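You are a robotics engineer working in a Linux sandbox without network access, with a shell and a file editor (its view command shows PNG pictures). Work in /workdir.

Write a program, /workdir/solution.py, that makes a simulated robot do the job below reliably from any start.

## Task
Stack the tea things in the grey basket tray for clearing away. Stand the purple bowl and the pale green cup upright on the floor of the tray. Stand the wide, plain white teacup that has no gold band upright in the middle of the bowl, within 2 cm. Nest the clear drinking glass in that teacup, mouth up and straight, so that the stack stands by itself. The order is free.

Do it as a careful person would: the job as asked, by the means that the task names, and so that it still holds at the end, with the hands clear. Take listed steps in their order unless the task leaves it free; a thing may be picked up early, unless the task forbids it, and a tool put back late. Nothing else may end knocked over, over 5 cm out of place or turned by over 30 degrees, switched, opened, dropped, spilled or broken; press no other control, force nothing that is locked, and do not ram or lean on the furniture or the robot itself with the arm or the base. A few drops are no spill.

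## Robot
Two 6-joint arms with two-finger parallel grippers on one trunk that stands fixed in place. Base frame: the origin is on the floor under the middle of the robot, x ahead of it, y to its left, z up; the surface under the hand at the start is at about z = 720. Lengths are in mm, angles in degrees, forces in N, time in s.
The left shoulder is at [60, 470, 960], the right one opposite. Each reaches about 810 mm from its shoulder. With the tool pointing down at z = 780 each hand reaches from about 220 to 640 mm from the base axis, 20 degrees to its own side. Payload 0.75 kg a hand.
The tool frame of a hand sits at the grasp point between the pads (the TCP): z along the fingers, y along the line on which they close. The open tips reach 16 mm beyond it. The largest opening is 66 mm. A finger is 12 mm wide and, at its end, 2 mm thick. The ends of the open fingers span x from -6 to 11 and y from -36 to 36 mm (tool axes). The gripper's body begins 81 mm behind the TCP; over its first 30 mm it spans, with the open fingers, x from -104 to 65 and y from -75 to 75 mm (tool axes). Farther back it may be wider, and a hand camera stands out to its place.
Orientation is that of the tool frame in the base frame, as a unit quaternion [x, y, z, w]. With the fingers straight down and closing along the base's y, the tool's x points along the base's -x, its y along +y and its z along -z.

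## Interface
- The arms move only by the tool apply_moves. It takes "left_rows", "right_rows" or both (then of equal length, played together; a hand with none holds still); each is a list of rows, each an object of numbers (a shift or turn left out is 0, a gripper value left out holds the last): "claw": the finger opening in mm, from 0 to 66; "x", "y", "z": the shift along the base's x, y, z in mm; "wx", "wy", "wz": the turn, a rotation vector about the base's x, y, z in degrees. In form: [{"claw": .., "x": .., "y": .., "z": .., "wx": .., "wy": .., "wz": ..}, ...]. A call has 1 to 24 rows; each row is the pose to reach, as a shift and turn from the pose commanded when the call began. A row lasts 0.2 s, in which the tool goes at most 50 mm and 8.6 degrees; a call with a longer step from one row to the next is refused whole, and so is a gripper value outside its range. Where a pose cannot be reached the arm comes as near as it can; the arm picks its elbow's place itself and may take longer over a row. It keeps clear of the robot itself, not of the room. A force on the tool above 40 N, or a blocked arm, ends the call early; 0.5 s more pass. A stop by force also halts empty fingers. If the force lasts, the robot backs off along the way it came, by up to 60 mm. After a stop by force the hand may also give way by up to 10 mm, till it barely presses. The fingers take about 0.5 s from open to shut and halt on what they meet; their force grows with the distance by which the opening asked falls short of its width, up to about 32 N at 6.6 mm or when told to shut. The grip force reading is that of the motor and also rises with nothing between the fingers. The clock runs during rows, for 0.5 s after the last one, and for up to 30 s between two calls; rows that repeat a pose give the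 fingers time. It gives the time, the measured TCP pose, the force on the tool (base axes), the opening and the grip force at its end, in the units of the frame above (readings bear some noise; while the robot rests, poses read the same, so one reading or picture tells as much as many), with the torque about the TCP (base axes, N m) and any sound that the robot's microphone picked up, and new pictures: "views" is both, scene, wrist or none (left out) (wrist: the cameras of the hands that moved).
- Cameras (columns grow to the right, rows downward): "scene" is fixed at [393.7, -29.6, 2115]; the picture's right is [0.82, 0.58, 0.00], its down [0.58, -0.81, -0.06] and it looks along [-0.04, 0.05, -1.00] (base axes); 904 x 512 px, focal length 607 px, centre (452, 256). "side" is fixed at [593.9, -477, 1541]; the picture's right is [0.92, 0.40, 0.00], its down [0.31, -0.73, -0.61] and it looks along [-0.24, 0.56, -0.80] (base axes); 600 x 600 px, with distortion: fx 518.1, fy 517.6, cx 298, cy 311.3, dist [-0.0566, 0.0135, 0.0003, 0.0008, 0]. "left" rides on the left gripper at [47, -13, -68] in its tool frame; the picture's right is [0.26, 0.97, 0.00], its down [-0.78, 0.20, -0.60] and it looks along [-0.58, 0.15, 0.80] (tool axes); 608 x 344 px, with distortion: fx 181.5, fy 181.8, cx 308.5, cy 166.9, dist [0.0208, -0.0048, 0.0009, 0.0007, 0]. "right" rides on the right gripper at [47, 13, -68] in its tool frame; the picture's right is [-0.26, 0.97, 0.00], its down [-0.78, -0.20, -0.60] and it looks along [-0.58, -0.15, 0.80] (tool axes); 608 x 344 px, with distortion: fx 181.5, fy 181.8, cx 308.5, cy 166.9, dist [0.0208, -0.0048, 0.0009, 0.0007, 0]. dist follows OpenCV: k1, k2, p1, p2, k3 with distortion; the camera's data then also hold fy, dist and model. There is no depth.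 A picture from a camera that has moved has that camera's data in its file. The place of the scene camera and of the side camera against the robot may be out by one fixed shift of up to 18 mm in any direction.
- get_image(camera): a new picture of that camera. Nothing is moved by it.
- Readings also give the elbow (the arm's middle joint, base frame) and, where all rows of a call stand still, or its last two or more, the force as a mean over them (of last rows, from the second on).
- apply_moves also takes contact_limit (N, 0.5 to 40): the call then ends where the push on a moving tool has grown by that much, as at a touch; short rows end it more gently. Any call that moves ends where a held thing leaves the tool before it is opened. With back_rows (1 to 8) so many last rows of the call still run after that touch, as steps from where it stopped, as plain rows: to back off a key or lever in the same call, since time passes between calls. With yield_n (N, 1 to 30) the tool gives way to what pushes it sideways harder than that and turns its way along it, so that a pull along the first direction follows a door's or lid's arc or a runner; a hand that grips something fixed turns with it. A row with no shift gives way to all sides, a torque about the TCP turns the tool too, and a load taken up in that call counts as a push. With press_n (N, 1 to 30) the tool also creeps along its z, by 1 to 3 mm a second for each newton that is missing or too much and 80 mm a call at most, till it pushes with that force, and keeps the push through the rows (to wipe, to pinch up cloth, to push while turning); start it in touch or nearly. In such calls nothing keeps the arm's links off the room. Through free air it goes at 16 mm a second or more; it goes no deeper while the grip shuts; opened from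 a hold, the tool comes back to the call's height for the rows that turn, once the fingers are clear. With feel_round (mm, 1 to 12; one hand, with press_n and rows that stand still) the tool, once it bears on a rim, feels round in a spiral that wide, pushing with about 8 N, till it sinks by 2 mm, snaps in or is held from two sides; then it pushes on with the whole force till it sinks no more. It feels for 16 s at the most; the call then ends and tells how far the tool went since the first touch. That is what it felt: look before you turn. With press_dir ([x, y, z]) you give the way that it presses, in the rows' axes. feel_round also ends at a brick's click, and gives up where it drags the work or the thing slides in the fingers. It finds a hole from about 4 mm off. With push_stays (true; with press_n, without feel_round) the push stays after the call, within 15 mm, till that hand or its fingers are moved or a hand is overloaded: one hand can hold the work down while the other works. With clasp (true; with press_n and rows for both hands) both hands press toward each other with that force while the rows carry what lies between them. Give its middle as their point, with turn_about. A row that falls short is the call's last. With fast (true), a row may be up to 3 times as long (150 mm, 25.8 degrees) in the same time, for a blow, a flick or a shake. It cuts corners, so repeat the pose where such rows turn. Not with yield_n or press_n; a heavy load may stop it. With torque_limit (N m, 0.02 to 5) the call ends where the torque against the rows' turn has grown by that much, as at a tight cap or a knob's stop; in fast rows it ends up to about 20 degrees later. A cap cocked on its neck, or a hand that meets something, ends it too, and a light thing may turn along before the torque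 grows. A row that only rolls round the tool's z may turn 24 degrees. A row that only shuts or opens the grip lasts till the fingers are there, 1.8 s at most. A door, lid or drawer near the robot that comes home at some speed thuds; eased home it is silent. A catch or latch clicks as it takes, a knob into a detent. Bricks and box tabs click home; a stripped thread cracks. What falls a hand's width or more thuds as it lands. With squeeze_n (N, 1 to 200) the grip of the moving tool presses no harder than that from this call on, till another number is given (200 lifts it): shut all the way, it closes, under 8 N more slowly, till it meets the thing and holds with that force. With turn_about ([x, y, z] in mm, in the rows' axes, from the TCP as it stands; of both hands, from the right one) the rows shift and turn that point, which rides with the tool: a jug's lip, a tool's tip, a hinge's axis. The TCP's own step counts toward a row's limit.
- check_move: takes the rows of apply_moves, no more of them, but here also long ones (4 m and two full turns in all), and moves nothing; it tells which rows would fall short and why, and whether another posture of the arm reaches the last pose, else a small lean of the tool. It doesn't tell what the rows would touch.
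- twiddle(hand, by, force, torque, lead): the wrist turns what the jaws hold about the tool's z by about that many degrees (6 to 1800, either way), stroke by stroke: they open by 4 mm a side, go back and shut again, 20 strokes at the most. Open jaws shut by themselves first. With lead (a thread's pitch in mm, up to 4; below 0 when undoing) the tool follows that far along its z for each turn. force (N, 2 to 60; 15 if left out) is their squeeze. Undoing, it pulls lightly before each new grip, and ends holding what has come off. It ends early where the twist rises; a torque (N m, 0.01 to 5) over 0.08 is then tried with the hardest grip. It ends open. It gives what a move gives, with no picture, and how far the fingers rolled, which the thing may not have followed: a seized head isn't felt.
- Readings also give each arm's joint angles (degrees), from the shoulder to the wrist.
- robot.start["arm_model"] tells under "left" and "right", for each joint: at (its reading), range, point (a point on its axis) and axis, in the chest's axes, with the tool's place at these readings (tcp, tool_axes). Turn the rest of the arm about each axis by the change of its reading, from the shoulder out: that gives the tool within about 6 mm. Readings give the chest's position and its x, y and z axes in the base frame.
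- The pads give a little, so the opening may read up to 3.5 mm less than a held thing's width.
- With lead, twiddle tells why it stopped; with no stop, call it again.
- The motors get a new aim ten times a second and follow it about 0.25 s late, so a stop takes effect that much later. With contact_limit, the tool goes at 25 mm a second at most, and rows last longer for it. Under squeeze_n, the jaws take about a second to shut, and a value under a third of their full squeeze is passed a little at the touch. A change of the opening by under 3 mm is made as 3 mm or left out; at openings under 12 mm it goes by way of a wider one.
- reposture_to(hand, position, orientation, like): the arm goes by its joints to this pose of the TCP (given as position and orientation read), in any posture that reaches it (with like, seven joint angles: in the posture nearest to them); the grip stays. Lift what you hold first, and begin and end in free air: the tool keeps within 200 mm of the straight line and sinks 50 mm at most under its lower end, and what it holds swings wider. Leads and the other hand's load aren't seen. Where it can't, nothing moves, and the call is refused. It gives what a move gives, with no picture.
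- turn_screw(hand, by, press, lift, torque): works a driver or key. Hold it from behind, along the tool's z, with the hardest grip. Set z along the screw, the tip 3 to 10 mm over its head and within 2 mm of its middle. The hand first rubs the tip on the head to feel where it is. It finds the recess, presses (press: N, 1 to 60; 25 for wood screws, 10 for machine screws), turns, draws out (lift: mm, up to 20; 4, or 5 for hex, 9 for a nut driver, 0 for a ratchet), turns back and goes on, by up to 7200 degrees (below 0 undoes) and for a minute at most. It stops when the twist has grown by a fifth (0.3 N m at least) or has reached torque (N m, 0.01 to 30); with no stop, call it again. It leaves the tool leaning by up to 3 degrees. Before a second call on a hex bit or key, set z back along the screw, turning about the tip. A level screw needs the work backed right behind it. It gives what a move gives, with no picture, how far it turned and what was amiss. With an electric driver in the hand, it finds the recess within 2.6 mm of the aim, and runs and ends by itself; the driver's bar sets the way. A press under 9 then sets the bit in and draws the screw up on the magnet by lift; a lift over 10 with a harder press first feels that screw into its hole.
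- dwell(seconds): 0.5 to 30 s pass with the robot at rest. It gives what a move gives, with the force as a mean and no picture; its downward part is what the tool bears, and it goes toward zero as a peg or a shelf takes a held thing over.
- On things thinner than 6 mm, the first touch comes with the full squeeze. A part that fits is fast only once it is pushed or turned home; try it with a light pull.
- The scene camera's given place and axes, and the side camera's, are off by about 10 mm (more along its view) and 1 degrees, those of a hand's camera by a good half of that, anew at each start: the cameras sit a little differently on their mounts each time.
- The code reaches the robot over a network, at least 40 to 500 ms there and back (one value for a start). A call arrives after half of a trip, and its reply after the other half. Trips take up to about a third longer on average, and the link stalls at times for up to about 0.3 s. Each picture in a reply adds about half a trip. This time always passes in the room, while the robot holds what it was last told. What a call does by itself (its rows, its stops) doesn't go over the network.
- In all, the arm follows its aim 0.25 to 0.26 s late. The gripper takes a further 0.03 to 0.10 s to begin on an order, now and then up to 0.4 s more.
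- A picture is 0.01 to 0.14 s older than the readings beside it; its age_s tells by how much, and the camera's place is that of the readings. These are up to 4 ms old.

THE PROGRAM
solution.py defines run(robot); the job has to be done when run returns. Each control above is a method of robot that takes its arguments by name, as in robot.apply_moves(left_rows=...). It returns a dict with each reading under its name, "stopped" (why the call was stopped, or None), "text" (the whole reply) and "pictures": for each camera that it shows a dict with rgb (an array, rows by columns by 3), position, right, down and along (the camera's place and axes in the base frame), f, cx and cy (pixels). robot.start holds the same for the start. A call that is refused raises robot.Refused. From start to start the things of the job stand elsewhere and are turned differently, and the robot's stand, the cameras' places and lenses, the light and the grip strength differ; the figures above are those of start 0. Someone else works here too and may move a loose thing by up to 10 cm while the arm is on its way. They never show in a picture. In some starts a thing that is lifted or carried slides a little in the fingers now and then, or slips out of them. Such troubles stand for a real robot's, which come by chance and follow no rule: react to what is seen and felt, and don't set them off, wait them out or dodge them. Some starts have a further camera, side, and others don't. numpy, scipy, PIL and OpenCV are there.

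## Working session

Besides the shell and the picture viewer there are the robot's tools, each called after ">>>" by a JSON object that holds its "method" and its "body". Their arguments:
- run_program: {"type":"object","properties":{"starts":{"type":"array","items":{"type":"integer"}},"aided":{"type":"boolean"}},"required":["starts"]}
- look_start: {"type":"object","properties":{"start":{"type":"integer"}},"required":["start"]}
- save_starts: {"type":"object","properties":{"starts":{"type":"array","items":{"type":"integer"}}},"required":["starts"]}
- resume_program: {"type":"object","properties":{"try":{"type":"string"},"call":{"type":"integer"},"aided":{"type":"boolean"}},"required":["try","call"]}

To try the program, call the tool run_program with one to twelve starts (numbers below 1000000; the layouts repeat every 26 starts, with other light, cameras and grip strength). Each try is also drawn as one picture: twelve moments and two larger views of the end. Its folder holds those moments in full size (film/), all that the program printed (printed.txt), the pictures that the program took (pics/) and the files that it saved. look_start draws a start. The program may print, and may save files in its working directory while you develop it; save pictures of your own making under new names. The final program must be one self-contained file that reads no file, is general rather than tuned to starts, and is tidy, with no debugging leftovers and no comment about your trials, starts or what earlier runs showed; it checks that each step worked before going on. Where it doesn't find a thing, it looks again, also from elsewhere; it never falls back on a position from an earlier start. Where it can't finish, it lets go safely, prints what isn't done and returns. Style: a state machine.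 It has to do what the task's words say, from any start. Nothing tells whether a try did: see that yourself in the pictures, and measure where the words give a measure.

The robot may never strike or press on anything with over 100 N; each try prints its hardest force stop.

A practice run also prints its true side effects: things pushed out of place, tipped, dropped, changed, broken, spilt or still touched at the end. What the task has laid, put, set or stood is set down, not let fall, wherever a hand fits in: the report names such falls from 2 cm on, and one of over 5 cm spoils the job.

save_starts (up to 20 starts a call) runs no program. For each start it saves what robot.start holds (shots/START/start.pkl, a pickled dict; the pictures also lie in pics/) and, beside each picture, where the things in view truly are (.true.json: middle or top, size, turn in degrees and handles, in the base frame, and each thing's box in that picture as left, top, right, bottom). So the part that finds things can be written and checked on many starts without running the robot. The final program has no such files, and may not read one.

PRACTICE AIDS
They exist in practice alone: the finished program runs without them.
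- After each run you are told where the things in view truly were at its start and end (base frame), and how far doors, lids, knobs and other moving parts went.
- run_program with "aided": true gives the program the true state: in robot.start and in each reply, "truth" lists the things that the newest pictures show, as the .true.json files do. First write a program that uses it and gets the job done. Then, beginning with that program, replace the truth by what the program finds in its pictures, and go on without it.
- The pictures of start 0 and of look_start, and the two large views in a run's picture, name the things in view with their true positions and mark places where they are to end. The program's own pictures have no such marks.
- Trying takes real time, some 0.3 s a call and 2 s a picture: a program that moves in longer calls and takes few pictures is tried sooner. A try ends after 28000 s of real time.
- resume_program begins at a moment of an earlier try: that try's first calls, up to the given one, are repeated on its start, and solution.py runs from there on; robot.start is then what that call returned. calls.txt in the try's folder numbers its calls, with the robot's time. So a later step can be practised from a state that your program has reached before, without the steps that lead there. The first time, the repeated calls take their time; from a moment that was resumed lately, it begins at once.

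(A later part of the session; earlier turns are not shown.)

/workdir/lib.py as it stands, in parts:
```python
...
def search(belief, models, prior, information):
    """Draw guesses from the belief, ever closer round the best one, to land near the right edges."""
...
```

View /workdir/v/a.png

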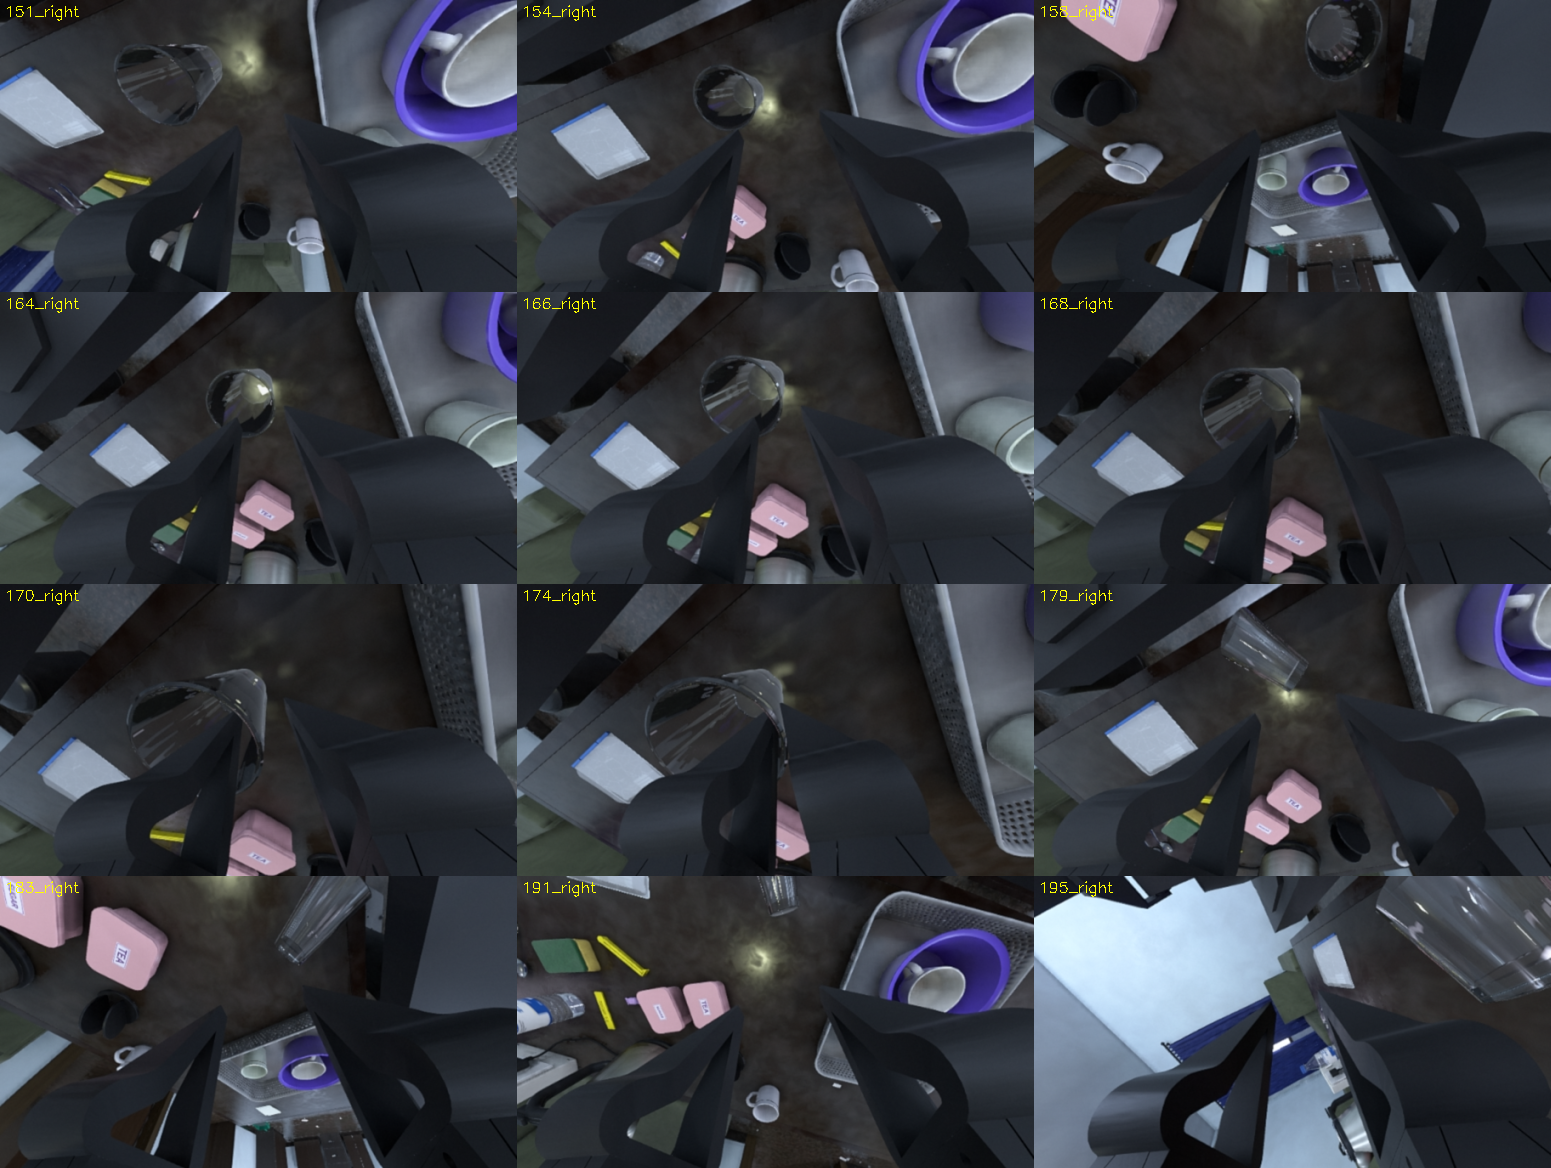

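View /workdir/runs/024_start45/film.png

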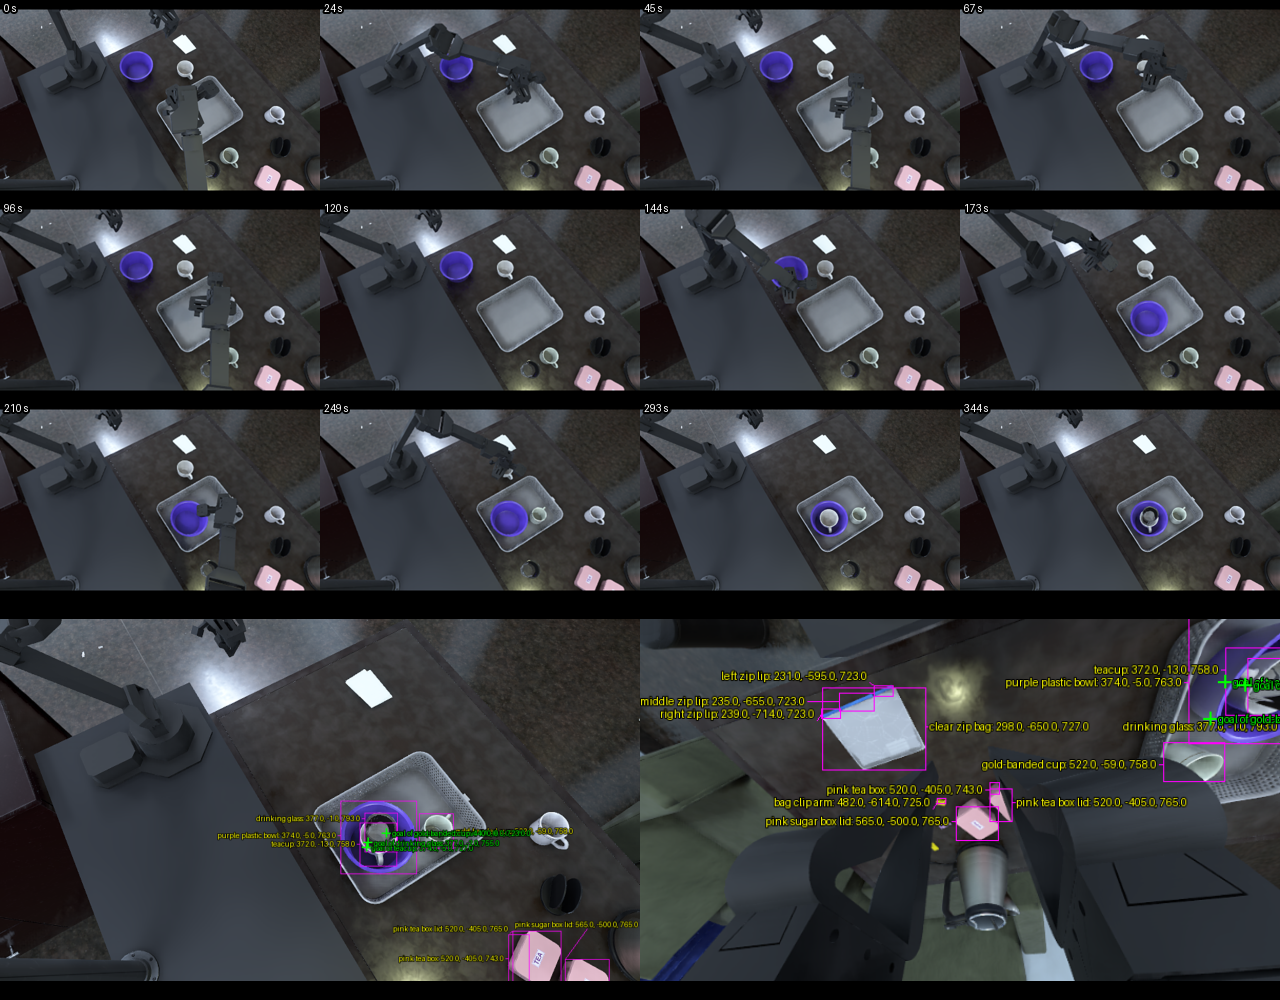

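```bash
cd /workdir; cat devtools.py; cat mk.py; cat mks.sh; cat stageplan.py; cat fault.py; ls; cat src/p1_geometry.py
```

```text
# ---- dev
import pickle, time
np.set_printoptions(precision=1, suppress=True, linewidth=200)
TRACE=[]; OVER=[]; REC=[None]
def tr(*a): TRACE.append('%3d '%(len(REC[0].log)-1)+' '.join(str(x) for x in a))
class Rec:
    def __init__(s, robot):
        s.r=robot; s.start=robot.start; s.Refused=robot.Refused; s.log=[('start',{},robot.start)]; s.truth={}; s.note(robot.start); REC[0]=s
    def note(s,r):
        for o in r.get('truth') or []:
            k={'purple plastic bowl':'bowl','teacup':'teacup','gold-banded cup':'cup','drinking glass':'glass','grey basket tray':'tray'}.get(o['name'])
            if k and 'centre' in o and not (k=='cup' and o['centre'][0]>680): s.truth[k]=o
    def __getattr__(s,name):
        f=getattr(s.r,name)
        def call(**kw):
            try: r=f(**kw)
            except s.Refused as e: s.log.append((name,kw,str(e))); raise
            s.log.append((name,kw,{k:v for k,v in r.items() if k!='arm_model'})); s.note(r); return r
        return call
    def t(s,k):
        o=s.truth.get(k)
        if not o: return ''
        p=np.r_[o['centre'][:2],o['foot_top_z'][0]]-{'teacup':12.5,'cup':14.5}.get(k,0)*heading(o['yaw'])
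        return 'TRUE %s tilt %s yaw %s'%(p,o['tilt'],o['yaw'])
def hook(cls,name,after):
    f=getattr(cls,name)
    def g(s,*a,**k):
        r=f(s,*a,**k); after(s,r,*a,**k); return r
    g.__name__=name; setattr(cls,name,g)
def on_move(s,r,pose,speed=32,*a,**k):
    tr('  move',s.name,pose.p,'v',speed,'err',pose.error_to(s.pose()),'F',np.array(s.world.reply[s.name+'_wrist_force']),'w',s.opening(),'elb %.0f j6 %.0f'%(s.joints()[2],s.joints()[5]),('STOP '+r) if r else '')
hook(Arm,'move',on_move)
_fit=fit
def fit(belief,models,**k):
    r=_fit(belief,models,**k); m=models()
    if m:
        v=next(iter(m.values()))[0].view; pts=[]
        for n,(e,_) in m.items():
            if e.view is not v: continue
            o,st=e.find(3); pts.append(np.c_[e.pixels,(np.abs(o)<1.3)&(st>3)])
        OVER.append((v.index,v.name,np.vstack(pts).astype(np.float32)))
        tr('  fit#%d'%(len(OVER)-1),v.name,' '.join('%s %d/%.2f'%(n[1] if isinstance(n,tuple) else n,x.count,x.support) for n,x in r.items()))
    return r
SNAPS=[]; JOB=[None]; STATE=['']
def on_view(s,r,camera):
    r.index=len(REC[0].log)-1; j=JOB[0]
    SNAPS.append(dict(i=r.index,camera=camera,state=STATE[0],name=j.name,mean=s.belief.mean.copy(),cov=s.belief.cov.copy(),slot=dict(s.belief.slot),known=set(s.known),
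        grey=dict(s.grey),homes=dict(s.homes),last_held=dict(s.last_held),held=None if j.held is None else (j.held.p,j.held.R),grip=None if j.grip is None else (j.grip.p,j.grip.R),truth=dict(REC[0].truth)))
hook(World,'view',on_view)
hook(World,'locate',lambda s,r,name,views: tr(' locate',name,len(views),r,s.belief[name],REC[0].t(name)))
hook(World,'try_guess',lambda s,r,name,guess,views: tr('  guess',name,guess.numbers(),'-> %.2f'%r[0],r[1].numbers()))
hook(World,'fit_held',lambda s,r,view,name,held: tr(' held',name,(held.inverse()@r[0]).numbers(),s.belief[name],REC[0].t(name)))
hook(Job,'look_at',lambda s,r,name: tr(' at',name,s.world.belief[name],REC[0].t(name)))
def state(name):
    f=getattr(Job,name)
    def g(s):
        STATE[0]=name; tr('==',name,s.name,'cpu %.0f'%time.process_time())
        try: r=f(s)
        except Exception as e: tr('!! TROUBLE',name,e); raise
        if name=='approach': tr(' grip',s.arm.name,s.grip.p,'pitch %.0f'%(np.arcsin(s.grip.R[2,0])/RAD))
        if name=='calibrate': tr([(s.world.belief[h+' joints'],s.world.belief[h+' mount']) for h in HANDS])
        if name in('release','take','set_down'): tr(' w',s.arm.opening(),REC[0].t(s.name))
        return r
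    g.__name__=name; setattr(Job,name,g)
for n in 'survey calibrate choose approach take lift carry lower set_down release check recover retrace seek regroup let_down give_up'.split():
    if hasattr(Job,n): state(n)
def run(robot):
    robot=Rec(robot)
    JOB[0]=Job(robot)
    try: JOB[0].run()
    finally:
        open('trace.txt','w').write('\n'.join(TRACE)+'\n'); pickle.dump(SNAPS,open('snaps.pkl','wb')); pickle.dump(OVER,open('over.pkl','wb')); pickle.dump(robot.log,open('log.pkl','wb'))
import sys,glob
src=''.join(open(f).read() for f in sorted(glob.glob('/workdir/src/p*.py')))
extra=''.join(open(f).read() for f in sys.argv[1:])
open('/workdir/lib.py','w').write(src)
open('/workdir/solution.py','w').write(src+extra)
python3 - <<'PY'
s=open('/workdir/stage_t.py').read().replace('#PLAN',open('/workdir/stageplan.py').read())
open('/workdir/stage.py','w').write(s)
PY
python3 mk.py devtools.py stage.py "$@"
_KEYS={(308.0, 174.0, 1094.0): 55, (345.0, 236.0, 1011.0): 60, (362.0, 209.0, 1049.0): 3, (310.0, 172.0, 1074.0): 36, (372.0, 192.0, 1014.0): 58, (423.0, 302.0, 1052.0): 53, (323.0, 145.0, 1008.0): 59, (342.0, 242.0, 1028.0): 6, (388.0, 292.0, 1048.0): 62, (350.0, 230.0, 1079.0): 35, (304.0, 183.0, 1097.0): 2, (347.0, 233.0, 1059.0): 52, (383.0, 168.0, 968.0): 56, (376.0, 288.0, 1015.0): 61, (368.0, 292.0, 994.0): 34, (343.0, 240.0, 1054.0): 31, (378.0, 180.0, 992.0): 33, (354.0, 223.0, 1061.0): 29, (310.0, 172.0, 1050.0): 38, (323.0, 145.0, 1016.0): 7, (313.0, 165.0, 1040.0): 32, (353.0, 225.0, 1010.0): 4, (310.0, 171.0, 1056.0): 27, (340.0, 244.0, 1073.0): 1, (360.0, 214.0, 1042.0): 8, (373.0, 246.0, 1002.0): 5, (305.0, 181.0, 1096.0): 28, (396.0, 251.0, 1009.0): 26, (445.0, 286.0, 1004.0): 57, (358.0, 216.0, 995.0): 54, (334.0, 252.0, 1064.0): 37, (390.0, 238.0,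 988.0): 30}
_plan={26:('teacup','lift',70,30,0),32:('teacup','lift',60,55,-90),28:('cup','lift',55,70,90),29:('glass','lift',40,60,90),30:('teacup','carry',0,0,0),31:('cup','carry',0,0,0),33:('glass','carry',0,0,0),34:('bowl','carry',0,0,0)}

# ---- practice only: make one check of my own fail once
_KEYS={(308.0, 174.0, 1094.0): 55, (345.0, 236.0, 1011.0): 60, (362.0, 209.0, 1049.0): 3, (310.0, 172.0, 1074.0): 36, (372.0, 192.0, 1014.0): 58, (423.0, 302.0, 1052.0): 53, (323.0, 145.0, 1008.0): 59, (342.0, 242.0, 1028.0): 6, (388.0, 292.0, 1048.0): 62, (350.0, 230.0, 1079.0): 35, (304.0, 183.0, 1097.0): 2, (347.0, 233.0, 1059.0): 52, (383.0, 168.0, 968.0): 56, (376.0, 288.0, 1015.0): 61, (368.0, 292.0, 994.0): 34, (343.0, 240.0, 1054.0): 31, (378.0, 180.0, 992.0): 33, (354.0, 223.0, 1061.0): 29, (310.0, 172.0, 1050.0): 38, (323.0, 145.0, 1016.0): 7, (313.0, 165.0, 1040.0): 32, (353.0, 225.0, 1010.0): 4, (310.0, 171.0, 1056.0): 27, (340.0, 244.0, 1073.0): 1, (360.0, 214.0, 1042.0): 8, (373.0, 246.0, 1002.0): 5, (305.0, 181.0, 1096.0): 28, (396.0, 251.0, 1009.0): 26, (445.0, 286.0, 1004.0): 57, (358.0, 216.0, 995.0): 54, (334.0, 252.0, 1064.0): 37, (390.0, 238.0, 988.0): 30}
_faults={52:('glass','again'),53:('teacup','again'),54:('cup','again'),55:('bowl','again'),56:('glass','lift'),57:('teacup','lift'),58:('glass','again'),59:('teacup','again')}
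_n=[0]
def _case(job): return _faults.get(_KEYS.get(tuple(np.round(job.robot.start['left_position'],0))))
_look=Job.look
def look(s):
    r=_look(s); c=_case(s)
    if c and c[0]==s.name:
        if c[1]=='lift' and STATE[0]=='lift' and _n[0]<1: _n[0]+=1; r.discard(s.name); tr('!! FAULT',c)
        if c[1][:4]=='base' and STATE[0]=='carry' and s.base in r and np.linalg.norm((s.hanging().p-s.goal().p)[:2])<20 and _n[0]<(3 if c[1]=='base3' else 1): _n[0]+=1; r.discard(s.base); tr('!! FAULT',c)
        if c[1]=='check' and STATE[0]=='check' and _n[0]<1: _n[0]+=1; r.discard(s.name); tr('!! FAULT',c)
    return r
Job.look=look
_check=Job.check
def check(s):
    r=_check(s); c=_case(s)
    if c and c==(s.name,'again') and _n[0]<1: _n[0]+=1; s.slipped.add(s.name); tr('!! FAULT',c)
    return r
Job.check=check
ba.py
cands.pkl
cap.py
devtools.py
e1.py
e2.py
e3.py
e4.py
e5.py
e6.py
e7.py
ed.py
exp_head.py
f1.py
f2.py
f3.py
f3a.txt
f3b.txt
fault.py
fing.pkl
fitdev.py
g1.py
g2.py
g3.py
geo.py
gr.py
h1.py
h2.py
h3.py
h4.py
hs.py
keys.txt
kin.py
lg.py
lg2.py
lib.py
mk.py
mkkeys.py
mks.sh
mont.py
noside.py
old
ov.py
pics
replay.py
runs
shot.py
shots
sl.py
snap.py
solution.py
src
st.py
stage.py
stage_t.py
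stageplan.py
start0
t1.py
t10.py
t11.py
t12.py
t2.py
t3.py
t4.py
t5.py
t6.py
t7.py
t8.py
t9.py
tv.py
v
views.pkl
views2.pkl
x1.py
"""Stack the tea things in the tray.

Each vessel is found by its rim, fitted to the pictures' edges, pinched by its wall and set down under
the eye of the hand's camera. The same fits tell how far the arms' readings and the cameras are out.
Lengths are in mm and angles in degrees.
"""
from functools import lru_cache
from itertools import product

import cv2
import numpy as np
from scipy.ndimage import map_coordinates, maximum_filter
from scipy.spatial.distance import cdist
from scipy.spatial.transform import Rotation

RAD = np.pi / 180
UP = np.array([0.0, 0.0, 1.0])
DOWN = np.diag([-1.0, 1.0, -1.0])
TABLE_Z = 720.0
CLEAR_Z = 885.0
HANDS = {"left": 1, "right": -1}


class Trouble(Exception):
    """A step has not worked."""


# ---------------------------------------------------------------- geometry

def turn(vector):
    """Rotation matrix of a rotation vector in degrees."""
    return cv2.Rodrigues(np.asarray(vector, float) * RAD)[0]


def turn_of(matrix):
    return Rotation.from_matrix(matrix).as_rotvec(degrees=True)


def unit(v):
    return v / (np.linalg.norm(v, axis=-1, keepdims=True) + 1e-12)


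def heading(degrees):
    return np.array([np.cos(degrees * RAD), np.sin(degrees * RAD), 0.0])


def bearing(v):
    return np.arctan2(v[1], v[0]) / RAD


def wrap(degrees):
    return (degrees + 180.0) % 360.0 - 180.0


def between(a, b, count):
    share = np.linspace(0, 1, count).reshape((-1,) + (1,) * np.ndim(a))
    return a + share * (b - a)


def squared(matrix):
    """The rotation nearest to a matrix of rounded axes."""
    u, _, vt = np.linalg.svd(matrix)
    return u @ vt


class Pose:
    """A rigid placement: p is its origin, the columns of R are its axes."""

    def __init__(self, p, R=None):
        self.p = np.array(p, float)
        self.R = np.eye(3) if R is None else np.array(R, float)

    @classmethod
    def of(cls, numbers):
        """From x, y, z, lean about x, lean about y and yaw."""
        return cls(numbers[:3], turn([numbers[3], numbers[4], 0]) @ turn(UP * numbers[5]))

    def numbers(self):
        return np.r_[self.p, self.lean()[:2], bearing(self.upright().R[:, 0])]

    def rates(self):
        """The shift and the turn that go with each of this pose's numbers, as columns."""
        numbers = self.numbers()
        return np.transpose([self.error_to(Pose.of(numbers + step / 10)) * 10 for step in np.eye(6)])

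    def lean(self):
        """The rotation vector that takes the vertical to this pose's z."""
        return unit(np.cross(UP, self.R[:, 2])) * np.arccos(np.clip(self.R[2, 2], -1, 1)) / RAD

    def tilt(self):
        return np.linalg.norm(self.lean())

    def upright(self):
        return Pose(self.p, turn(-self.lean()) @ self.R)

    def __matmul__(self, other):
        return Pose(self.p + self.R @ other.p, self.R @ other.R)

    def inverse(self):
        return Pose(-self.R.T @ self.p, self.R.T)

    def out(self, points):
        return points @ self.R.T + self.p

    def into(self, points):
        return (points - self.p) @ self.R

    def shifted(self, shift):
        return Pose(self.p + shift, self.R)

    def at_height(self, z):
        return Pose([self.p[0], self.p[1], z], self.R)

    def error_to(self, other):
        """The shift and the turn that take this pose to another."""
        return np.r_[other.p - self.p, turn_of(other.R @ self.R.T)]


class Chain:
    """The kinematics of one arm, from the robot's own arm model."""

    def __init__(self, model, chest):
        self.used = [i for i, axis in enumerate(model["axis"]) if np.linalg.norm(axis) > 0.5]
        self.at = np.array(model["at"])[self.used]
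        self.range = np.array(model["range"])[self.used]
        self.points = chest.out(np.array(model["point"])[self.used])
        self.axes = unit(np.array(model["axis"])[self.used]) @ chest.R.T
        self.tool = chest @ Pose(model["tcp"], squared(np.array(model["tool_axes"]).T))
        self.shoulder, elbow, wrist = self.points[[1, 2, 4]]
        self.reach = np.linalg.norm(elbow - self.shoulder) + np.linalg.norm(wrist - elbow)
        self.wrist = self.tool.into(wrist)

    def forward(self, joints):
        """The tool's pose, and its shift and turn for each degree of each joint."""
        R, t, points, axes = np.eye(3), np.zeros(3), [], []
        for point, axis, angle in zip(self.points, self.axes, joints - self.at):
            points.append(R @ point + t)
            axes.append(R @ axis)
            step = turn(axis * angle)
            t, R = t + R @ (point - step @ point), R @ step
        tool = Pose(t, R) @ self.tool
        return tool, np.hstack([np.cross(axes, tool.p - points) * RAD, axes]).T

    def inverse(self, pose):
        """The joints that reach a pose with the elbow up, or None."""
        if np.linalg.norm(pose.out(self.wrist) - self.shoulder) > self.reach:
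            return None
        joints = self.at.copy()
        for free in (5, 6):
            for _ in range(25):
                tool, jacobian = self.forward(joints)
                error = tool.error_to(pose)
                if free == 5:
                    error[3:] = np.cross(tool.R[:, 2], pose.R[:, 2]) / RAD
                    jacobian[3:] -= np.outer(tool.R[:, 2], tool.R[:, 2] @ jacobian[3:])
                if np.abs(error).max() < (1.0 if free == 5 else 0.02):
                    break
                step = np.linalg.lstsq(jacobian[:, :free], error, rcond=1e-4)[0]
                joints[:free] += step * min(1.0, 30 / np.abs(step).max())
            else:
                return None
            if free == 5:
                joints[5] += turn_of(pose.R @ tool.R.T) @ self.forward(joints)[1][3:, 5]
        return wrap(joints)

    def follow(self, joints, poses):
        """The joints along a way of poses that starts near the given joints."""
        track = []
        for pose in poses:
            for _ in range(2):
                tool, jacobian = self.forward(joints)
                joints = joints + np.clip(np.linalg.lstsq(jacobian, tool.error_to(pose), rcond=1e-3)[0], -15, 15)
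            track.append(joints)
        return np.array(track)
```

```bash
cd /workdir; python3 mk.py devtools.py; grep -h "move" runs/02[0-2]_start*/trace.txt | python3 -c "
import sys,re,numpy as np
R=[]
for l in sys.stdin:
    m=re.search(r'move (\w+) \[(.*?)\] v (\d+) err \[(.*?)\] F \[(.*?)\] w ([\d.]+) elb (-?\d+)',l)
    if m: R.append([np.linalg.norm(np.array(m[5].split(),float)),float(m[7]),float(m[3])])
R=np.array(R);print(len(R))
for lo in range(30,130,10):
    s=R[(R[:,1]>=lo)&(R[:,1]<lo+10)]
    if len(s): print(lo,len(s),np.percentile(s[:,0],[50,90,99,100]).round(1))
"
```

```text
2769
30 6 [32.7 34.4 34.5 34.5]
40 139 [27.5 32.  33.7 33.9]
50 432 [21.3 29.  33.3 34.8]
60 540 [ 8.9 24.  29.2 30.1]
70 197 [10.1 21.7 25.7 26.6]
80 364 [10.7 18.7 21.4 28.3]
90 244 [ 9.1 17.3 19.6 34.3]
100 259 [10.5 15.1 17.8 19.1]
110 279 [ 7.8 13.1 21.9 36.6]
120 309 [11.5 13.2 14.8 15.5]
```

>>> {"method": "run_program", "body": {"starts": [45]}}

```text
start 45: the program ran to its end; ended at 396 s after 195 calls; force stops 2, the hardest at 40 N; side effects: none; picture: runs/025_start45/film.png
truly, at the start (base frame, mm): purple plastic bowl middle [302.0, 379.0, 760.0], turned 95.0 degrees; grey basket tray top [440.0, 0.0, 723.0], turned -90.0 degrees; gold-banded cup middle [435.0, -254.0, 755.0], turned -90.0 degrees; teacup middle [520.0, 228.0, 751.0], turned -90.0 degrees; purple tub top [302.0, 379.0, 724.0], turned 95.0 degrees; drinking glass middle [320.0, -240.0, 774.0], turned -90.0 degrees; teacup top [520.0, 240.0, 727.0], turned -90.0 degrees; grey basket tray middle [440.0, 0.0, 754.0], turned -90.0 degrees; paper napkin middle [627.0, 403.0, 725.0], its own corners [[582.0, 457.0, 724.0], [599.0, 340.0, 725.0], [672.0, 350.0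, 725.0], [656.0, 467.0, 725.0]], 100% lying open; paper napkin middle [630.0, 407.0, 724.0], its own corners [[587.0, 461.0, 724.0], [599.0, 344.0, 724.0], [673.0, 352.0, 724.0], [661.0, 469.0, 724.0]], 100% lying open; paper napkin middle [636.0, 399.0, 724.0], its own corners [[600.0, 458.0, 724.0], [599.0, 340.0, 724.0], [673.0, 340.0, 724.0], [674.0, 458.0, 724.0]], 100% lying open
truly, at the end (base frame, mm): purple plastic bowl middle [378.0, -4.0, 763.0], turned -84.0 degrees; grey basket tray top [440.0, 0.0, 723.0], turned -90.0 degrees; gold-banded cup middle [526.0, -60.0, 758.0], turned 17.0 degrees; teacup middle [376.0, -17.0, 758.0], turned -116.0 degrees; purple tub top [378.0, -4.0, 727.0], turned -84.0 degrees; drinking glass middle [381.0, -5.0, 793.0], turned 1.0 degrees; teacup top [381.0, -6.0, 734.0], turned -116.0 degrees; left zip lip middle [231.0, -595.0, 723.0], turned -86.0 degrees; clear zip bag middle [298.0, -650.0, 727.0]; pink tea box lid middle [520.0, -405.0, 765.0], turned 25.0 degrees; middle zip lip middle [235.0, -655.0, 723.0], turned -86.0 degrees; pink tea box middle [520.0, -405.0, 743.0], turned 25.0 degrees; pink sugar box lid middle [565.0, -500.0, 765.0], turned 28.0 degrees; bag clip catch middle [505.0, -572.0, 725.0], turned to -0.0 degrees (shut 0.0, open 35.0); right zip lip middle [239.0, -714.0, 723.0], turned -86.0 degrees; bag clip arm middle [482.0, -614.0, 725.0], turned to 0.0 degrees (shut 0.0, open 70.0)
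truly, parts that move: bag clip arm turns from 0 (shut) to 70 (open) degrees: 0 at the start, 0 to 0 on the way, 0 at the end; bag clip catch turns from 0 (shut) to 35 (open) degrees: -0 at the start, -0 to -0 on the way, -0 at the end
calibrate: the right arm was stopped: stopped in row 19 (right hand): the force on the tool passed its limit at 40 N (the readings are from after the stop); the commanded pose is now the measured one
calibrate: the right arm was stopped: stopped in row 16 (right hand): the force on the tool passed its limit at 40 N (the readings are from after the stop); the commanded pose is now the measured one
```

```bash
cd /workdir; grep -v "fit#" runs/025_start45/trace.txt | head -70 | cut -c1-200; python3 - <<'E'
import pickle
L=pickle.load(open('/workdir/runs/025_start45/log.pkl','rb'))
for i,(n,k,r) in enumerate(L):
    if isinstance(r,dict) and r.get('stopped'): print(i,r['text']); print(L[i+1][2]['text']); print(k)
E
```

```text
  0 == survey None cpu 0
  1   move left [ 270.  450. 1040.] v 30 err [-0.   1.9 -3.4  0.   0.1  0.2] F [11.5 -2.7  3.8] w 66.0 elb 121 j6 5 
  2   move right [ 270. -450. 1040.] v 30 err [ 0.2  1.4 -3.6 -0.4  0.1 -0. ] F [11.6  2.   4.9] w 66.0 elb 121 j6 6 
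  3   guess tray [457.5   5.  720.    0.    0.   90. ] -> 0.93 [456.8   4.9 720.    0.   -0.   89.5]
  3  locate tray 1 True [456.8   4.9 720.    0.   -0.   89.5] 
  3 == calibrate None cpu 2
  4   move left [396.9  75.2 992. ] v 30 err [ 2.2 -1.6  1.7  0.  -0.1 -0.1] F [-16.4  20.7  -9.7] w 52.0 elb 50 j6 -0 
  6   move left [402.2  48.7 874.9] v 30 err [-2.7 -0.7 -1.3  0.2 -0.   0. ] F [-19.2  25.1  -2.7] w 52.0 elb 44 j6 -34 
  9   move left [448.9  44.7 898.5] v 30 err [ 1.4  0.3  0.9  0.2 -0.   0.1] F [ 22.5 -18.1  -0.3] w 52.0 elb 50 j6 93 
 11   move left [391.6  41.5 924.9] v 30 err [-0.2 -2.2  2.8 -0.3  0.2 -0.2] F [-3.7  5.9 -8.5] w 52.0 elb 40 j6 52 
 14   move left [ 270.  450. 1040.] v 30 err [-1.1  0.2 -1.3 -0.2 -0.  -0.1] F [10.2 -2.4  1.8] w 52.0 elb 121 j6 3 
 15   move right [382.1 -76.1 992. ] v 30 err [ 1.7 -0.7  0.8  0.4  0.2  0. ] F [-16.8 -21.6  -8.7] w 52.0 elb 56 j6 -0 
 17   move right [405.8 -51.6 874.9] v 30 err [-0.4  0.4 -2.1 -0.1 -0.1  0. ] F [-20.7 -27.   -3.1] w 52.0 elb 44 j6 -32 
 20   move right [453.1 -50.  898.5] v 30 err [-24.1  -1.1 -18.1   2.8 -16.4  77.2] F [-15.  -15.3  -3.4] w 52.0 elb 35 j6 26 STOP stopped in row 19 (right hand): the force on the tool passed its limi
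 20 !! TROUBLE calibrate the right arm was stopped: stopped in row 19 (right hand): the force on the tool passed its limit at 40 N (the readings are from after the stop); the commanded pose is now the
 20 == recover None cpu 3
 20 == survey None cpu 3
 22   move right [ 270. -450. 1040.] v 30 err [-0.8  1.9  0.1  0.2  0.1 -0.1] F [11.8  1.9  4.6] w 52.0 elb 121 j6 6 
 23   guess tray [457.5   5.  720.    0.    0.   90. ] -> 0.93 [456.8   4.9 720.    0.   -0.   89.5]
 23  locate tray 1 True [456.8   4.9 720.    0.   -0.   89.5] 
 23 == calibrate None cpu 4
 24   move left [396.9  75.2 992. ] v 30 err [ 3.1 -0.7 -2.   0.1  0.5 -0.1] F [-17.7  20.6  -8.6] w 52.0 elb 50 j6 -0 
 26   move left [402.5  48.7 874.9] v 30 err [-0.6 -0.9 -0.4 -0.  -0.1  0. ] F [-16.7  23.6  -2.4] w 52.0 elb 43 j6 -34 
 29   move left [449.   44.7 898.5] v 30 err [ 0.   0.9  0.7  0.1 -0.1 -0.1] F [ 19.4 -16.9  -0.7] w 52.0 elb 50 j6 93 
 31   move left [391.5  41.6 924.9] v 30 err [-0.1 -2.5 -3.2  0.1  0.3 -0. ] F [-7.6  9.3 -1.2] w 52.0 elb 41 j6 52 
 34   move left [ 270.  450. 1040.] v 30 err [-1.2  1.   1.   0.  -0.2 -0.2] F [10.1 -2.5  3.1] w 52.0 elb 121 j6 3 
 35   move right [382.1 -76.1 992. ] v 30 err [ 3.1  3.1 -1.3  0.1 -0.1  0. ] F [-16.5 -21.7  -8.6] w 52.0 elb 55 j6 -0 
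 37   move right [405.8 -51.6 874.9] v 30 err [ 0.8 -1.8  3.3 -0.1  0.1  0.1] F [-10.9 -12.9   0. ] w 52.0 elb 44 j6 -33 
 40   move right [453.1 -50.  898.5] v 30 err [-27.8  -4.2 -19.8   3.2 -17.3  87.7] F [-18.9 -19.6  -4. ] w 52.0 elb 35 j6 16 STOP stopped in row 16 (right hand): the force on the tool passed its limi
 40 !! TROUBLE calibrate the right arm was stopped: stopped in row 16 (right hand): the force on the tool passed its limit at 40 N (the readings are from after the stop); the commanded pose is now the
 40 == recover None cpu 5
 40 == survey None cpu 5
 42   move right [ 270. -450. 1040.] v 30 err [-2.7  1.   4.6  0.1 -0.   0. ] F [12.2  1.9  6.1] w 52.0 elb 120 j6 6 
 43   guess tray [457.5   5.  720.    0.    0.   90. ] -> 0.93 [456.8   4.9 720.    0.   -0.   89.5]
 43  locate tray 1 True [456.8   4.9 720.    0.   -0.   89.5] 
 43 == calibrate None cpu 6
 44   move left [396.9  75.2 992. ] v 30 err [ 2.5  0.6 -1.3  0.3  0.5 -0. ] F [-17.3  21.3  -8.4] w 52.0 elb 50 j6 -0 
 46   move left [402.6  48.6 874.9] v 30 err [ 0.5 -2.6 -1.   0.   0.   0. ] F [-18.7  26.6  -2.8] w 52.0 elb 42 j6 -34 
 49   move left [449.   45.  898.5] v 30 err [ 0.4  0.3 -0.1 -0.  -0.3 -0.1] F [ 25.4 -21.2   0.4] w 52.0 elb 51 j6 93 
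 51   move left [391.3  41.8 924.9] v 30 err [-0.7 -0.1 -3.2  0.6  0.2  0. ] F [-14.7  18.   -3.4] w 52.0 elb 42 j6 52 
 54   move left [ 270.  450. 1040.] v 30 err [-2.  -1.9  1.9  0.1 -0.5 -0.1] F [12.2 -2.9  4.1] w 52.0 elb 121 j6 4 
 55   move right [382.  -75.9 992. ] v 30 err [ 3.2  0.1 -3.  -0.   0.   0.1] F [-17.5 -21.3  -9.6] w 52.0 elb 56 j6 -0 
 57   move right [405.7 -51.5 874.9] v 30 err [-0.4  1.  -0.8 -0.3  0.2 -0.1] F [-20.5 -26.8  -3. ] w 52.0 elb 42 j6 -33 
 60   move right [453.3 -49.6 898.5] v 30 err [ 0.5  0.1  0.2  0.1 -0.1 -0.2] F [24.6 18.8 -0.1] w 52.0 elb 51 j6 94 
 62   move right [396.4 -45.7 924.9] v 30 err [-1.6  0.5  3.9 -0.  -0.2  0.2] F [-7.1 -8.6 -8.9] w 52.0 elb 42 j6 54 
 65   move right [ 270. -450. 1040.] v 30 err [-0.6 -0.1  0.5  0.1  0.1  0.1] F [11.6  0.9  5.5] w 52.0 elb 121 j6 6 
 65 [(array([-1.3, -0.1, -0. ,  2.6, -0.7,  1.8]), array([ 0.1, -0.7, -4.2, -0.2,  0. ,  0.1])), (array([ 0.7, -0.1, -0.3, -2. , -1.2, -0.6]), array([ 0.4,  0.3, -6.2, -0.2, -0.3, -0. ]))]
 65 == choose None cpu 7
 67   guess bowl [307.5 377.5 720.    0.    0.    0. ] -> 0.97 [307.5 379.  720.   -0.    0.    0. ]
 67  locate bowl 10 True [307.5 379.  720.   -0.    0.    0. ] 
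 67   guess teacup [527.5 242.5 720.    0.    0.    0. ] -> 0.93 [526.6 241.2 720.    0.   -0.    0. ]
 67  locate teacup 10 True [526.6 241.2 720.    0.   -0.  -92. ] 
 67   guess cup [ 440. -240.  720.    0.    0.    0.] -> 0.95 [ 440.7 -239.4  720.1   -0.     0.     0. ]
 67  locate cup 10 True [ 440.7 -239.4  720.1   -0.     0.   -92. ] 
 67   guess glass [ 322.5 -240.   720.     0.     0.     0. ] -> 0.71 [ 324.2 -239.1  720.1   -0.    -0.    -0. ]
 67   guess glass [150.  577.5 720.    0.    0.    0. ] -> 0.29 [150.5 577.2 720.    0.    0.    0. ]
 67  locate glass 10 True [ 324.2 -239.1  720.1   -0.    -0.    -0. ] 
 67 == approach bowl cpu 10
 68   move left [348.  313.7 895. ] v 30 err [ 2.7 -0.  -1.1  0.2  0.1  0.1] F [-10.2   7.1   2. ] w 40.0 elb 108 j6 65 
 69  at bowl [306.2 379.  720.   -0.    0.    0. ] 
 70   move left [356.3 297.1 842.2] v 20 err [ 0.1  0.1  1.7 -0.  -0.   0.3] F [-8.   7.   4.5] w 40.0 elb 108 j6 68 
 71  at bowl [306.2 378.7 720.   -0.    0.    0. ] 
 72   move left [352.3 303.7 816.4] v 20 err [-0.4  1.4 -0.5 -0.1 -0.1 -0.1] F [ 2.4 -1.8  5.7] w 40.0 elb 112 j6 68 
 73  at bowl [305.9 378.5 720.   -0.    0.    0. ] 
 73  grip left [ 40.5 -65.4  60. ] pitch 0
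 73 == take bowl cpu 10
 74   move left [346.4 313.1 780.1] v 8 err [ 2.1 -0.7  0.8 -0.1 -0.  -0.1] F [ 3.9 -2.9  5.4] w 40.0 elb 114 j6 68 
 75  at bowl [306.1 378.2 720.1  -0.   -0.    0. ] 
 76  w 3.7 
 76 == lift bowl cpu 11
19 t: 52.2
left_position: [266.2, 457.9, 1038.1]
left_orientation: [0.024, 0.999, 0.025, -0.006]
left_wrist_force: [-0.4, 1.5, -0.6]
left_ft_torque: [-0.1, -0.06, -0.02]
left_grip_width: 52.0
left_grasp_force: 0.2
left_joint angles: [6.1, -28.3, 0.0, 121.2, -2.8, 88.2, 3.4]
left_elbow: [-28.9, 479.1, 1251.9]
right_position: [425.3, -54.4, 881.2]
right_orientation: [-0.163, 0.976, 0.053, -0.131]
right_wrist_force: [-1.7, -1.5, -1.0]
right_ft_torque: [0.15, -0.06, -0.05]
right_grip_width: 52.0
right_grasp_force: 0.1
right_joint angles: [43.8, 56.1, 0.0, 34.8, 13.6, 98.0, 25.7]
right_elbow: [264.0, -274.3, 1077.9]
right joints allow a turn about the tool's z of: [150.0, -200.0]
chest position: [0.2, 0.0, 959.9]
chest axes: [[1.0, 0.0, 0.0], [0.0, 1.0, 0.0], [0.0, 0.0, 1.0]]
stops so far: 1, the hardest at 40 N
stopped in row 19 (right hand): the force on the tool passed its limit at 40 N (the readings are from after the stop); the commanded pose is now the measured one
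t: 53.3
left_position: [266.2, 457.8, 1038.1]
left_orientation: [0.024, 0.999, 0.025, -0.006]
left_wrist_force: [0.3, 1.3, -0.2]
left_mean force: [0.82, 1.26, -0.27]
left_ft_torque: [-0.11, -0.03, 0.0]
left_grip_width: 52.0
left_grasp_force: 0.1
left_joint angles: [6.1, -28.3, 0.0, 121.2, -2.8, 88.2, 3.4]
left_elbow: [-29.0, 480.0, 1252.1]
right_position: [425.2, -54.5, 881.4]
right_orientation: [-0.164, 0.976, 0.053, -0.131]
right_wrist_force: [-15.0, -15.3, -3.4]
right_mean force: [-14.84, -14.5, -3.92]
right_ft_torque: [0.35, -0.31, -0.15]
right_grip_width: 52.0
right_grasp_force: 0.0
right_joint angles: [43.9, 56.2, 0.0, 34.7, 13.6, 98.1, 25.6]
right_elbow: [264.0, -274.3, 1077.9]
chest position: [0.2, 0.0, 959.9]
chest axes: [[1.0, 0.0, 0.0], [0.0, 1.0, 0.0], [0.0, 0.0, 1.0]]
stops so far: 1, the hardest at 40 N
{'right_rows': [{'x': 1.9060440312106266, 'y': -1.6055777029405363, 'z': -0.06425133320067289, 'wx': 0.14417767289592057, 'wy': 0.1456056961626595, 'wz': -0.7198825997589157, 'claw': 52.0}, {'x': 2.5459868283458036, 'y': -1.598973527624139, 'z': 0.4146876535485262, 'wx': 0.3124682817909031, 'wy': 0.31871990227954994, 'wz': -2.647813919065949, 'claw': 52.0}, {'x': 3.2529676451879936, 'y': -1.5915048006410188, 'z': 0.9437790674402322, 'wx': 0.49237321024162084, 'wy': 0.515837865516022, 'wz': -4.777187758012057, 'claw': 52.0}, {'x': 4.086715867342491, 'y': -1.5824239522085577, 'z': 1.5677086551841057, 'wx': 0.6962714181232783, 'wy': 0.7560584554131596, 'wz': -7.287614323000884, 'claw': 52.0}, {'x': 5.093345307326899, 'y': -1.5709904751462318, 'z': 2.3209497809360755, 'wx': 0.9302741228899581, 'wy': 1.0570057063568716, 'wz': -10.317362779623938, 'claw': 52.0}, {'x': 6.300402852080822, 'y': -1.556465079996201, 'z': 3.2240468519931937, 'wx': 1.1928701028051807, 'wy':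 1.4331450622115793, 'wz': -13.94834824137152, 'claw': 52.0}, {'x': 7.713941654891016, 'y': -1.538083604822532, 'z': 4.28140949384067, 'wx': 1.4747136024348821, 'wy': 1.8940076922934135, 'wz': -18.197220676835666, 'claw': 52.0}, {'x': 9.31792033078193, 'y': -1.5150466260490703, 'z': 5.4808533091304525, 'wx': 1.7598946849747996, 'wy': 2.4423679496701545, 'wz': -23.01353246031514, 'claw': 52.0}, {'x': 11.07596500880868, 'y': -1.4865797342420137, 'z': 6.794929576186746, 'wx': 2.0286822411872323, 'wy': 3.072711534978469, 'wz': -28.285198026460115, 'claw': 52.0}, {'x': 12.935260729625611, 'y': -1.4521199264581526, 'z': 8.183885707284844, 'wx': 2.2612947484636923, 'wy': 3.7705418430951156, 'wz': -33.85066553835832, 'claw': 52.0}, {'x': 15.153893724359534, 'y': -1.0537280669063875, 'z': 9.519207356417382, 'wx': 2.572692035000988, 'wy': 4.4566233408366625, 'wz': -39.52676417982708, 'claw': 52.0}, {'x': 17.456964025620323, 'y': -0.541012145109562, 'z': 18.14190383721268, 'wx': 3.4091619524740224, 'wy': 4.943116095060886, 'wz': -45.07301112208999, 'claw': 52.0}, {'x': 19.53989683007245, 'y': -0.1711306043679599, 'z': 26.7541360682726, 'wx': 4.194545890895274, 'wy': 5.467032248697996, 'wz': -50.31648087664715, 'claw': 52.0}, {'x': 21.11288333810603, 'y': -0.18708944617725365, 'z': 34.29186426913668, 'wx': 4.746269392211997, 'wy': 6.0502190455781575, 'wz': -55.08863319981114, 'claw': 52.0}, {'x': 22.525036156368174, 'y': -0.17450322096922122, 'z': 35.4097378601773, 'wx': 4.744568536382864, 'wy': 6.7360821573544944, 'wz': -59.32433885791412, 'claw': 52.0}, {'x': 23.730738585276242, 'y': -0.16371375074092498, 'z': 36.36404016879226, 'wx': 4.712518891155168, 'wy': 7.3329162702189725, 'wz': -62.94215641936298, 'claw': 52.0}, {'x': 24.73606637712294, 'y': -0.154672778805228, 'z': 37.15971936910148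, 'wx': 4.663647860276937, 'wy': 7.838007425648649, 'wz': -65.9595195513466, 'claw': 52.0}, {'x': 25.568600519487575, 'y': -0.14713724017391883, 'z': 37.818663137569956, 'wx': 4.607576652896787, 'wy': 8.261126599325587, 'wz': -68.45869097561547, 'claw': 52.0}, {'x': 26.274449938477062, 'y': -0.1406982694158927, 'z': 38.377381381582836, 'wx': 4.548752582572309, 'wy': 8.623124804558955, 'wz': -70.57779440703239, 'claw': 52.0}, {'x': 26.9132884225387, 'y': -0.1348186882731568, 'z': 38.883111363838566, 'wx': 4.486438093006966, 'wy': 8.953219357443153, 'wz': -72.49584061854955, 'claw': 52.0}, {'x': 26.9132884225387, 'y': -0.1348186882731568, 'z': 38.883111363838566, 'wx': 4.486438093006966, 'wy': 8.953219357443153, 'wz': -72.49584061854955, 'claw': 52.0}]}
39 t: 103.2
left_position: [265.6, 457.9, 1040.2]
left_orientation: [0.024, 0.999, 0.025, -0.005]
left_wrist_force: [1.9, 1.4, -0.6]
left_ft_torque: [-0.09, -0.05, -0.04]
left_grip_width: 52.0
left_grasp_force: 0.0
left_joint angles: [6.0, -28.6, 0.0, 120.9, -2.8, 88.5, 3.4]
left_elbow: [-31.1, 479.9, 1251.8]
right_position: [421.7, -57.2, 879.2]
right_orientation: [-0.253, 0.959, 0.039, -0.123]
right_wrist_force: [-6.7, -6.7, -2.2]
right_ft_torque: [0.37, -0.28, -0.08]
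right_grip_width: 52.0
right_grasp_force: 0.1
right_joint angles: [44.8, 56.0, 0.0, 35.2, 11.1, 98.8, 16.0]
right_elbow: [259.9, -271.1, 1078.0]
right joints allow a turn about the tool's z of: [160.0, -190.0]
chest position: [0.2, 0.0, 959.9]
chest axes: [[1.0, 0.0, 0.0], [0.0, 1.0, 0.0], [0.0, 0.0, 1.0]]
stops so far: 2, the hardest at 40 N
stopped in row 16 (right hand): the force on the tool passed its limit at 40 N (the readings are from after the stop); the commanded pose is now the measured one
t: 104.2
left_position: [265.7, 457.9, 1040.2]
left_orientation: [0.024, 0.999, 0.025, -0.005]
left_wrist_force: [-0.8, 1.9, 0.4]
left_mean force: [0.35, 1.21, -0.31]
left_ft_torque: [-0.11, -0.03, -0.03]
left_grip_width: 52.0
left_grasp_force: 0.1
left_joint angles: [6.1, -28.6, 0.0, 120.9, -2.8, 88.5, 3.4]
left_elbow: [-31.1, 479.9, 1251.8]
right_position: [421.2, -57.3, 879.5]
right_orientation: [-0.252, 0.959, 0.039, -0.124]
right_wrist_force: [-18.9, -19.6, -4.0]
right_mean force: [-18.55, -18.7, -4.39]
right_ft_torque: [0.37, -0.23, -0.11]
right_grip_width: 52.0
right_grasp_force: 0.0
right_joint angles: [44.8, 56.0, 0.0, 35.1, 11.1, 99.0, 16.0]
right_elbow: [259.9, -271.1, 1078.0]
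chest position: [0.2, 0.0, 959.9]
chest axes: [[1.0, 0.0, 0.0], [0.0, 1.0, 0.0], [0.0, 0.0, 1.0]]
stops so far: 2, the hardest at 40 N
{'right_rows': [{'x': 1.8953916394077055, 'y': -1.6097171759910225, 'z': -0.06268984232031016, 'wx': 0.14426025729334319, 'wy': 0.14498154439479347, 'wz': -0.7166666088154487, 'claw': 52.0}, {'x': 2.5201883877461455, 'y': -1.574202571822866, 'z': 0.349004722756149, 'wx': 0.3113685719694783, 'wy': 0.32090417742711536, 'wz': -2.645441872210698, 'claw': 52.0}, {'x': 3.2104476697380733, 'y': -1.534795081481093, 'z': 0.803834129152392, 'wx': 0.4898524476767427, 'wy': 0.521077142631462, 'wz': -4.775750550490024, 'claw': 52.0}, {'x': 4.024492525536573, 'y': -1.4880483007872272, 'z': 1.3402239608213904, 'wx': 0.6919211247847692, 'wy': 0.7648332468937502, 'wz': -7.287282784601874, 'claw': 52.0}, {'x': 5.007359799411063, 'y': -1.4311374098194278, 'z': 1.9878329662464012, 'wx': 0.9234956065874687, 'wy': 1.0699469696679396, 'wz': -10.318370501917668, 'claw': 52.0}, {'x': 6.185968365072597, 'y': -1.3620762353772307, 'z': 2.764360153431994, 'wx': 1.1828675668562647, 'wy': 1.4509262324012562, 'wz': -13.95096761275476, 'claw': 52.0}, {'x': 7.5662641012617655, 'y': -1.2798225177231188, 'z': 3.6736492350672734, 'wx': 1.4605094000882846, 'wy': 1.917225750295098, 'wz': -18.201734482005907, 'claw': 52.0}, {'x': 9.132634407883188, 'y': -1.1842940223492064, 'z': 4.705291943192151, 'wx': 1.7403766861387855, 'wy': 2.4714317656656304, 'wz': -23.02020386974551, 'claw': 52.0}, {'x': 10.849625634878237, 'y': -1.0763494843384365, 'z': 5.835764844226446, 'wx': 2.002688547072112, 'wy': 3.1077575771665518, 'wz': -28.294242091273944, 'claw': 52.0}, {'x': 12.665731825247121, 'y': -0.9578013704783928, 'z': 7.0309611799224285, 'wx': 2.22773074061224, 'wy': 3.811394559806842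, 'wz': -33.86222533620113, 'claw': 52.0}, {'x': 14.841431570746352, 'y': -0.47451637270779656, 'z': 8.168359772197505, 'wx': 2.530452676378022, 'wy': 4.502406027621254, 'wz': -39.54135623004513, 'claw': 52.0}, {'x': 17.06938757536784, 'y': 0.08688435346738288, 'z': 16.579054865998387, 'wx': 3.3559068821357263, 'wy': 4.991013892813562, 'wz': -45.09065180566559, 'claw': 52.0}, {'x': 19.081598027386917, 'y': 0.5060451280630218, 'z': 24.991067838838717, 'wx': 4.130440144227094, 'wy': 5.516316427538346, 'wz': -50.337037769088994, 'claw': 52.0}, {'x': 20.593271030113158, 'y': 0.5412782127924061, 'z': 32.348539762620135, 'wx': 4.672172312425194, 'wy': 6.100632516850943, 'wz': -55.11150916094589, 'claw': 52.0}, {'x': 21.975626811488496, 'y': 0.6231761006535947, 'z': 33.32111990660178, 'wx': 4.662498130333327, 'wy': 6.78873483490746, 'wz': -59.34922679554748, 'claw': 52.0}, {'x': 23.15598019372436, 'y': 0.6931267692133574, 'z': 34.15128122175918, 'wx': 4.623320721441686, 'wy': 7.387142272142464, 'wz': -62.96875671699755, 'claw': 52.0}, {'x': 24.140237003022605, 'y': 0.7514823374414519, 'z': 34.84339196098438, 'wx': 4.568283607014942, 'wy': 7.893295906300962, 'wz': -65.9875420469591, 'claw': 52.0}, {'x': 24.955367436909967, 'y': 0.799845351110477, 'z': 35.41653151531784, 'wx': 4.506954264295789, 'wy': 8.317116852438556, 'wz': -68.48788638874412, 'claw': 52.0}, {'x': 25.64649423859413, 'y': 0.8408909011645562, 'z': 35.902478296889285, 'wx': 4.443565362876448, 'wy': 8.67957979777521, 'wz': -70.60798024798251, 'claw': 52.0}, {'x': 26.272033978662307, 'y': 0.8780847869164745, 'z': 36.34232821825765, 'wx': 4.377035578054521, 'wy': 9.009989284059841, 'wz': -72.5269192981821, 'claw': 52.0}, {'x': 26.272033978662307, 'y': 0.8780847869164745, 'z': 36.34232821825765, 'wx': 4.377035578054521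, 'wy': 9.009989284059841, 'wz': -72.5269192981821, 'claw': 52.0}]}
```

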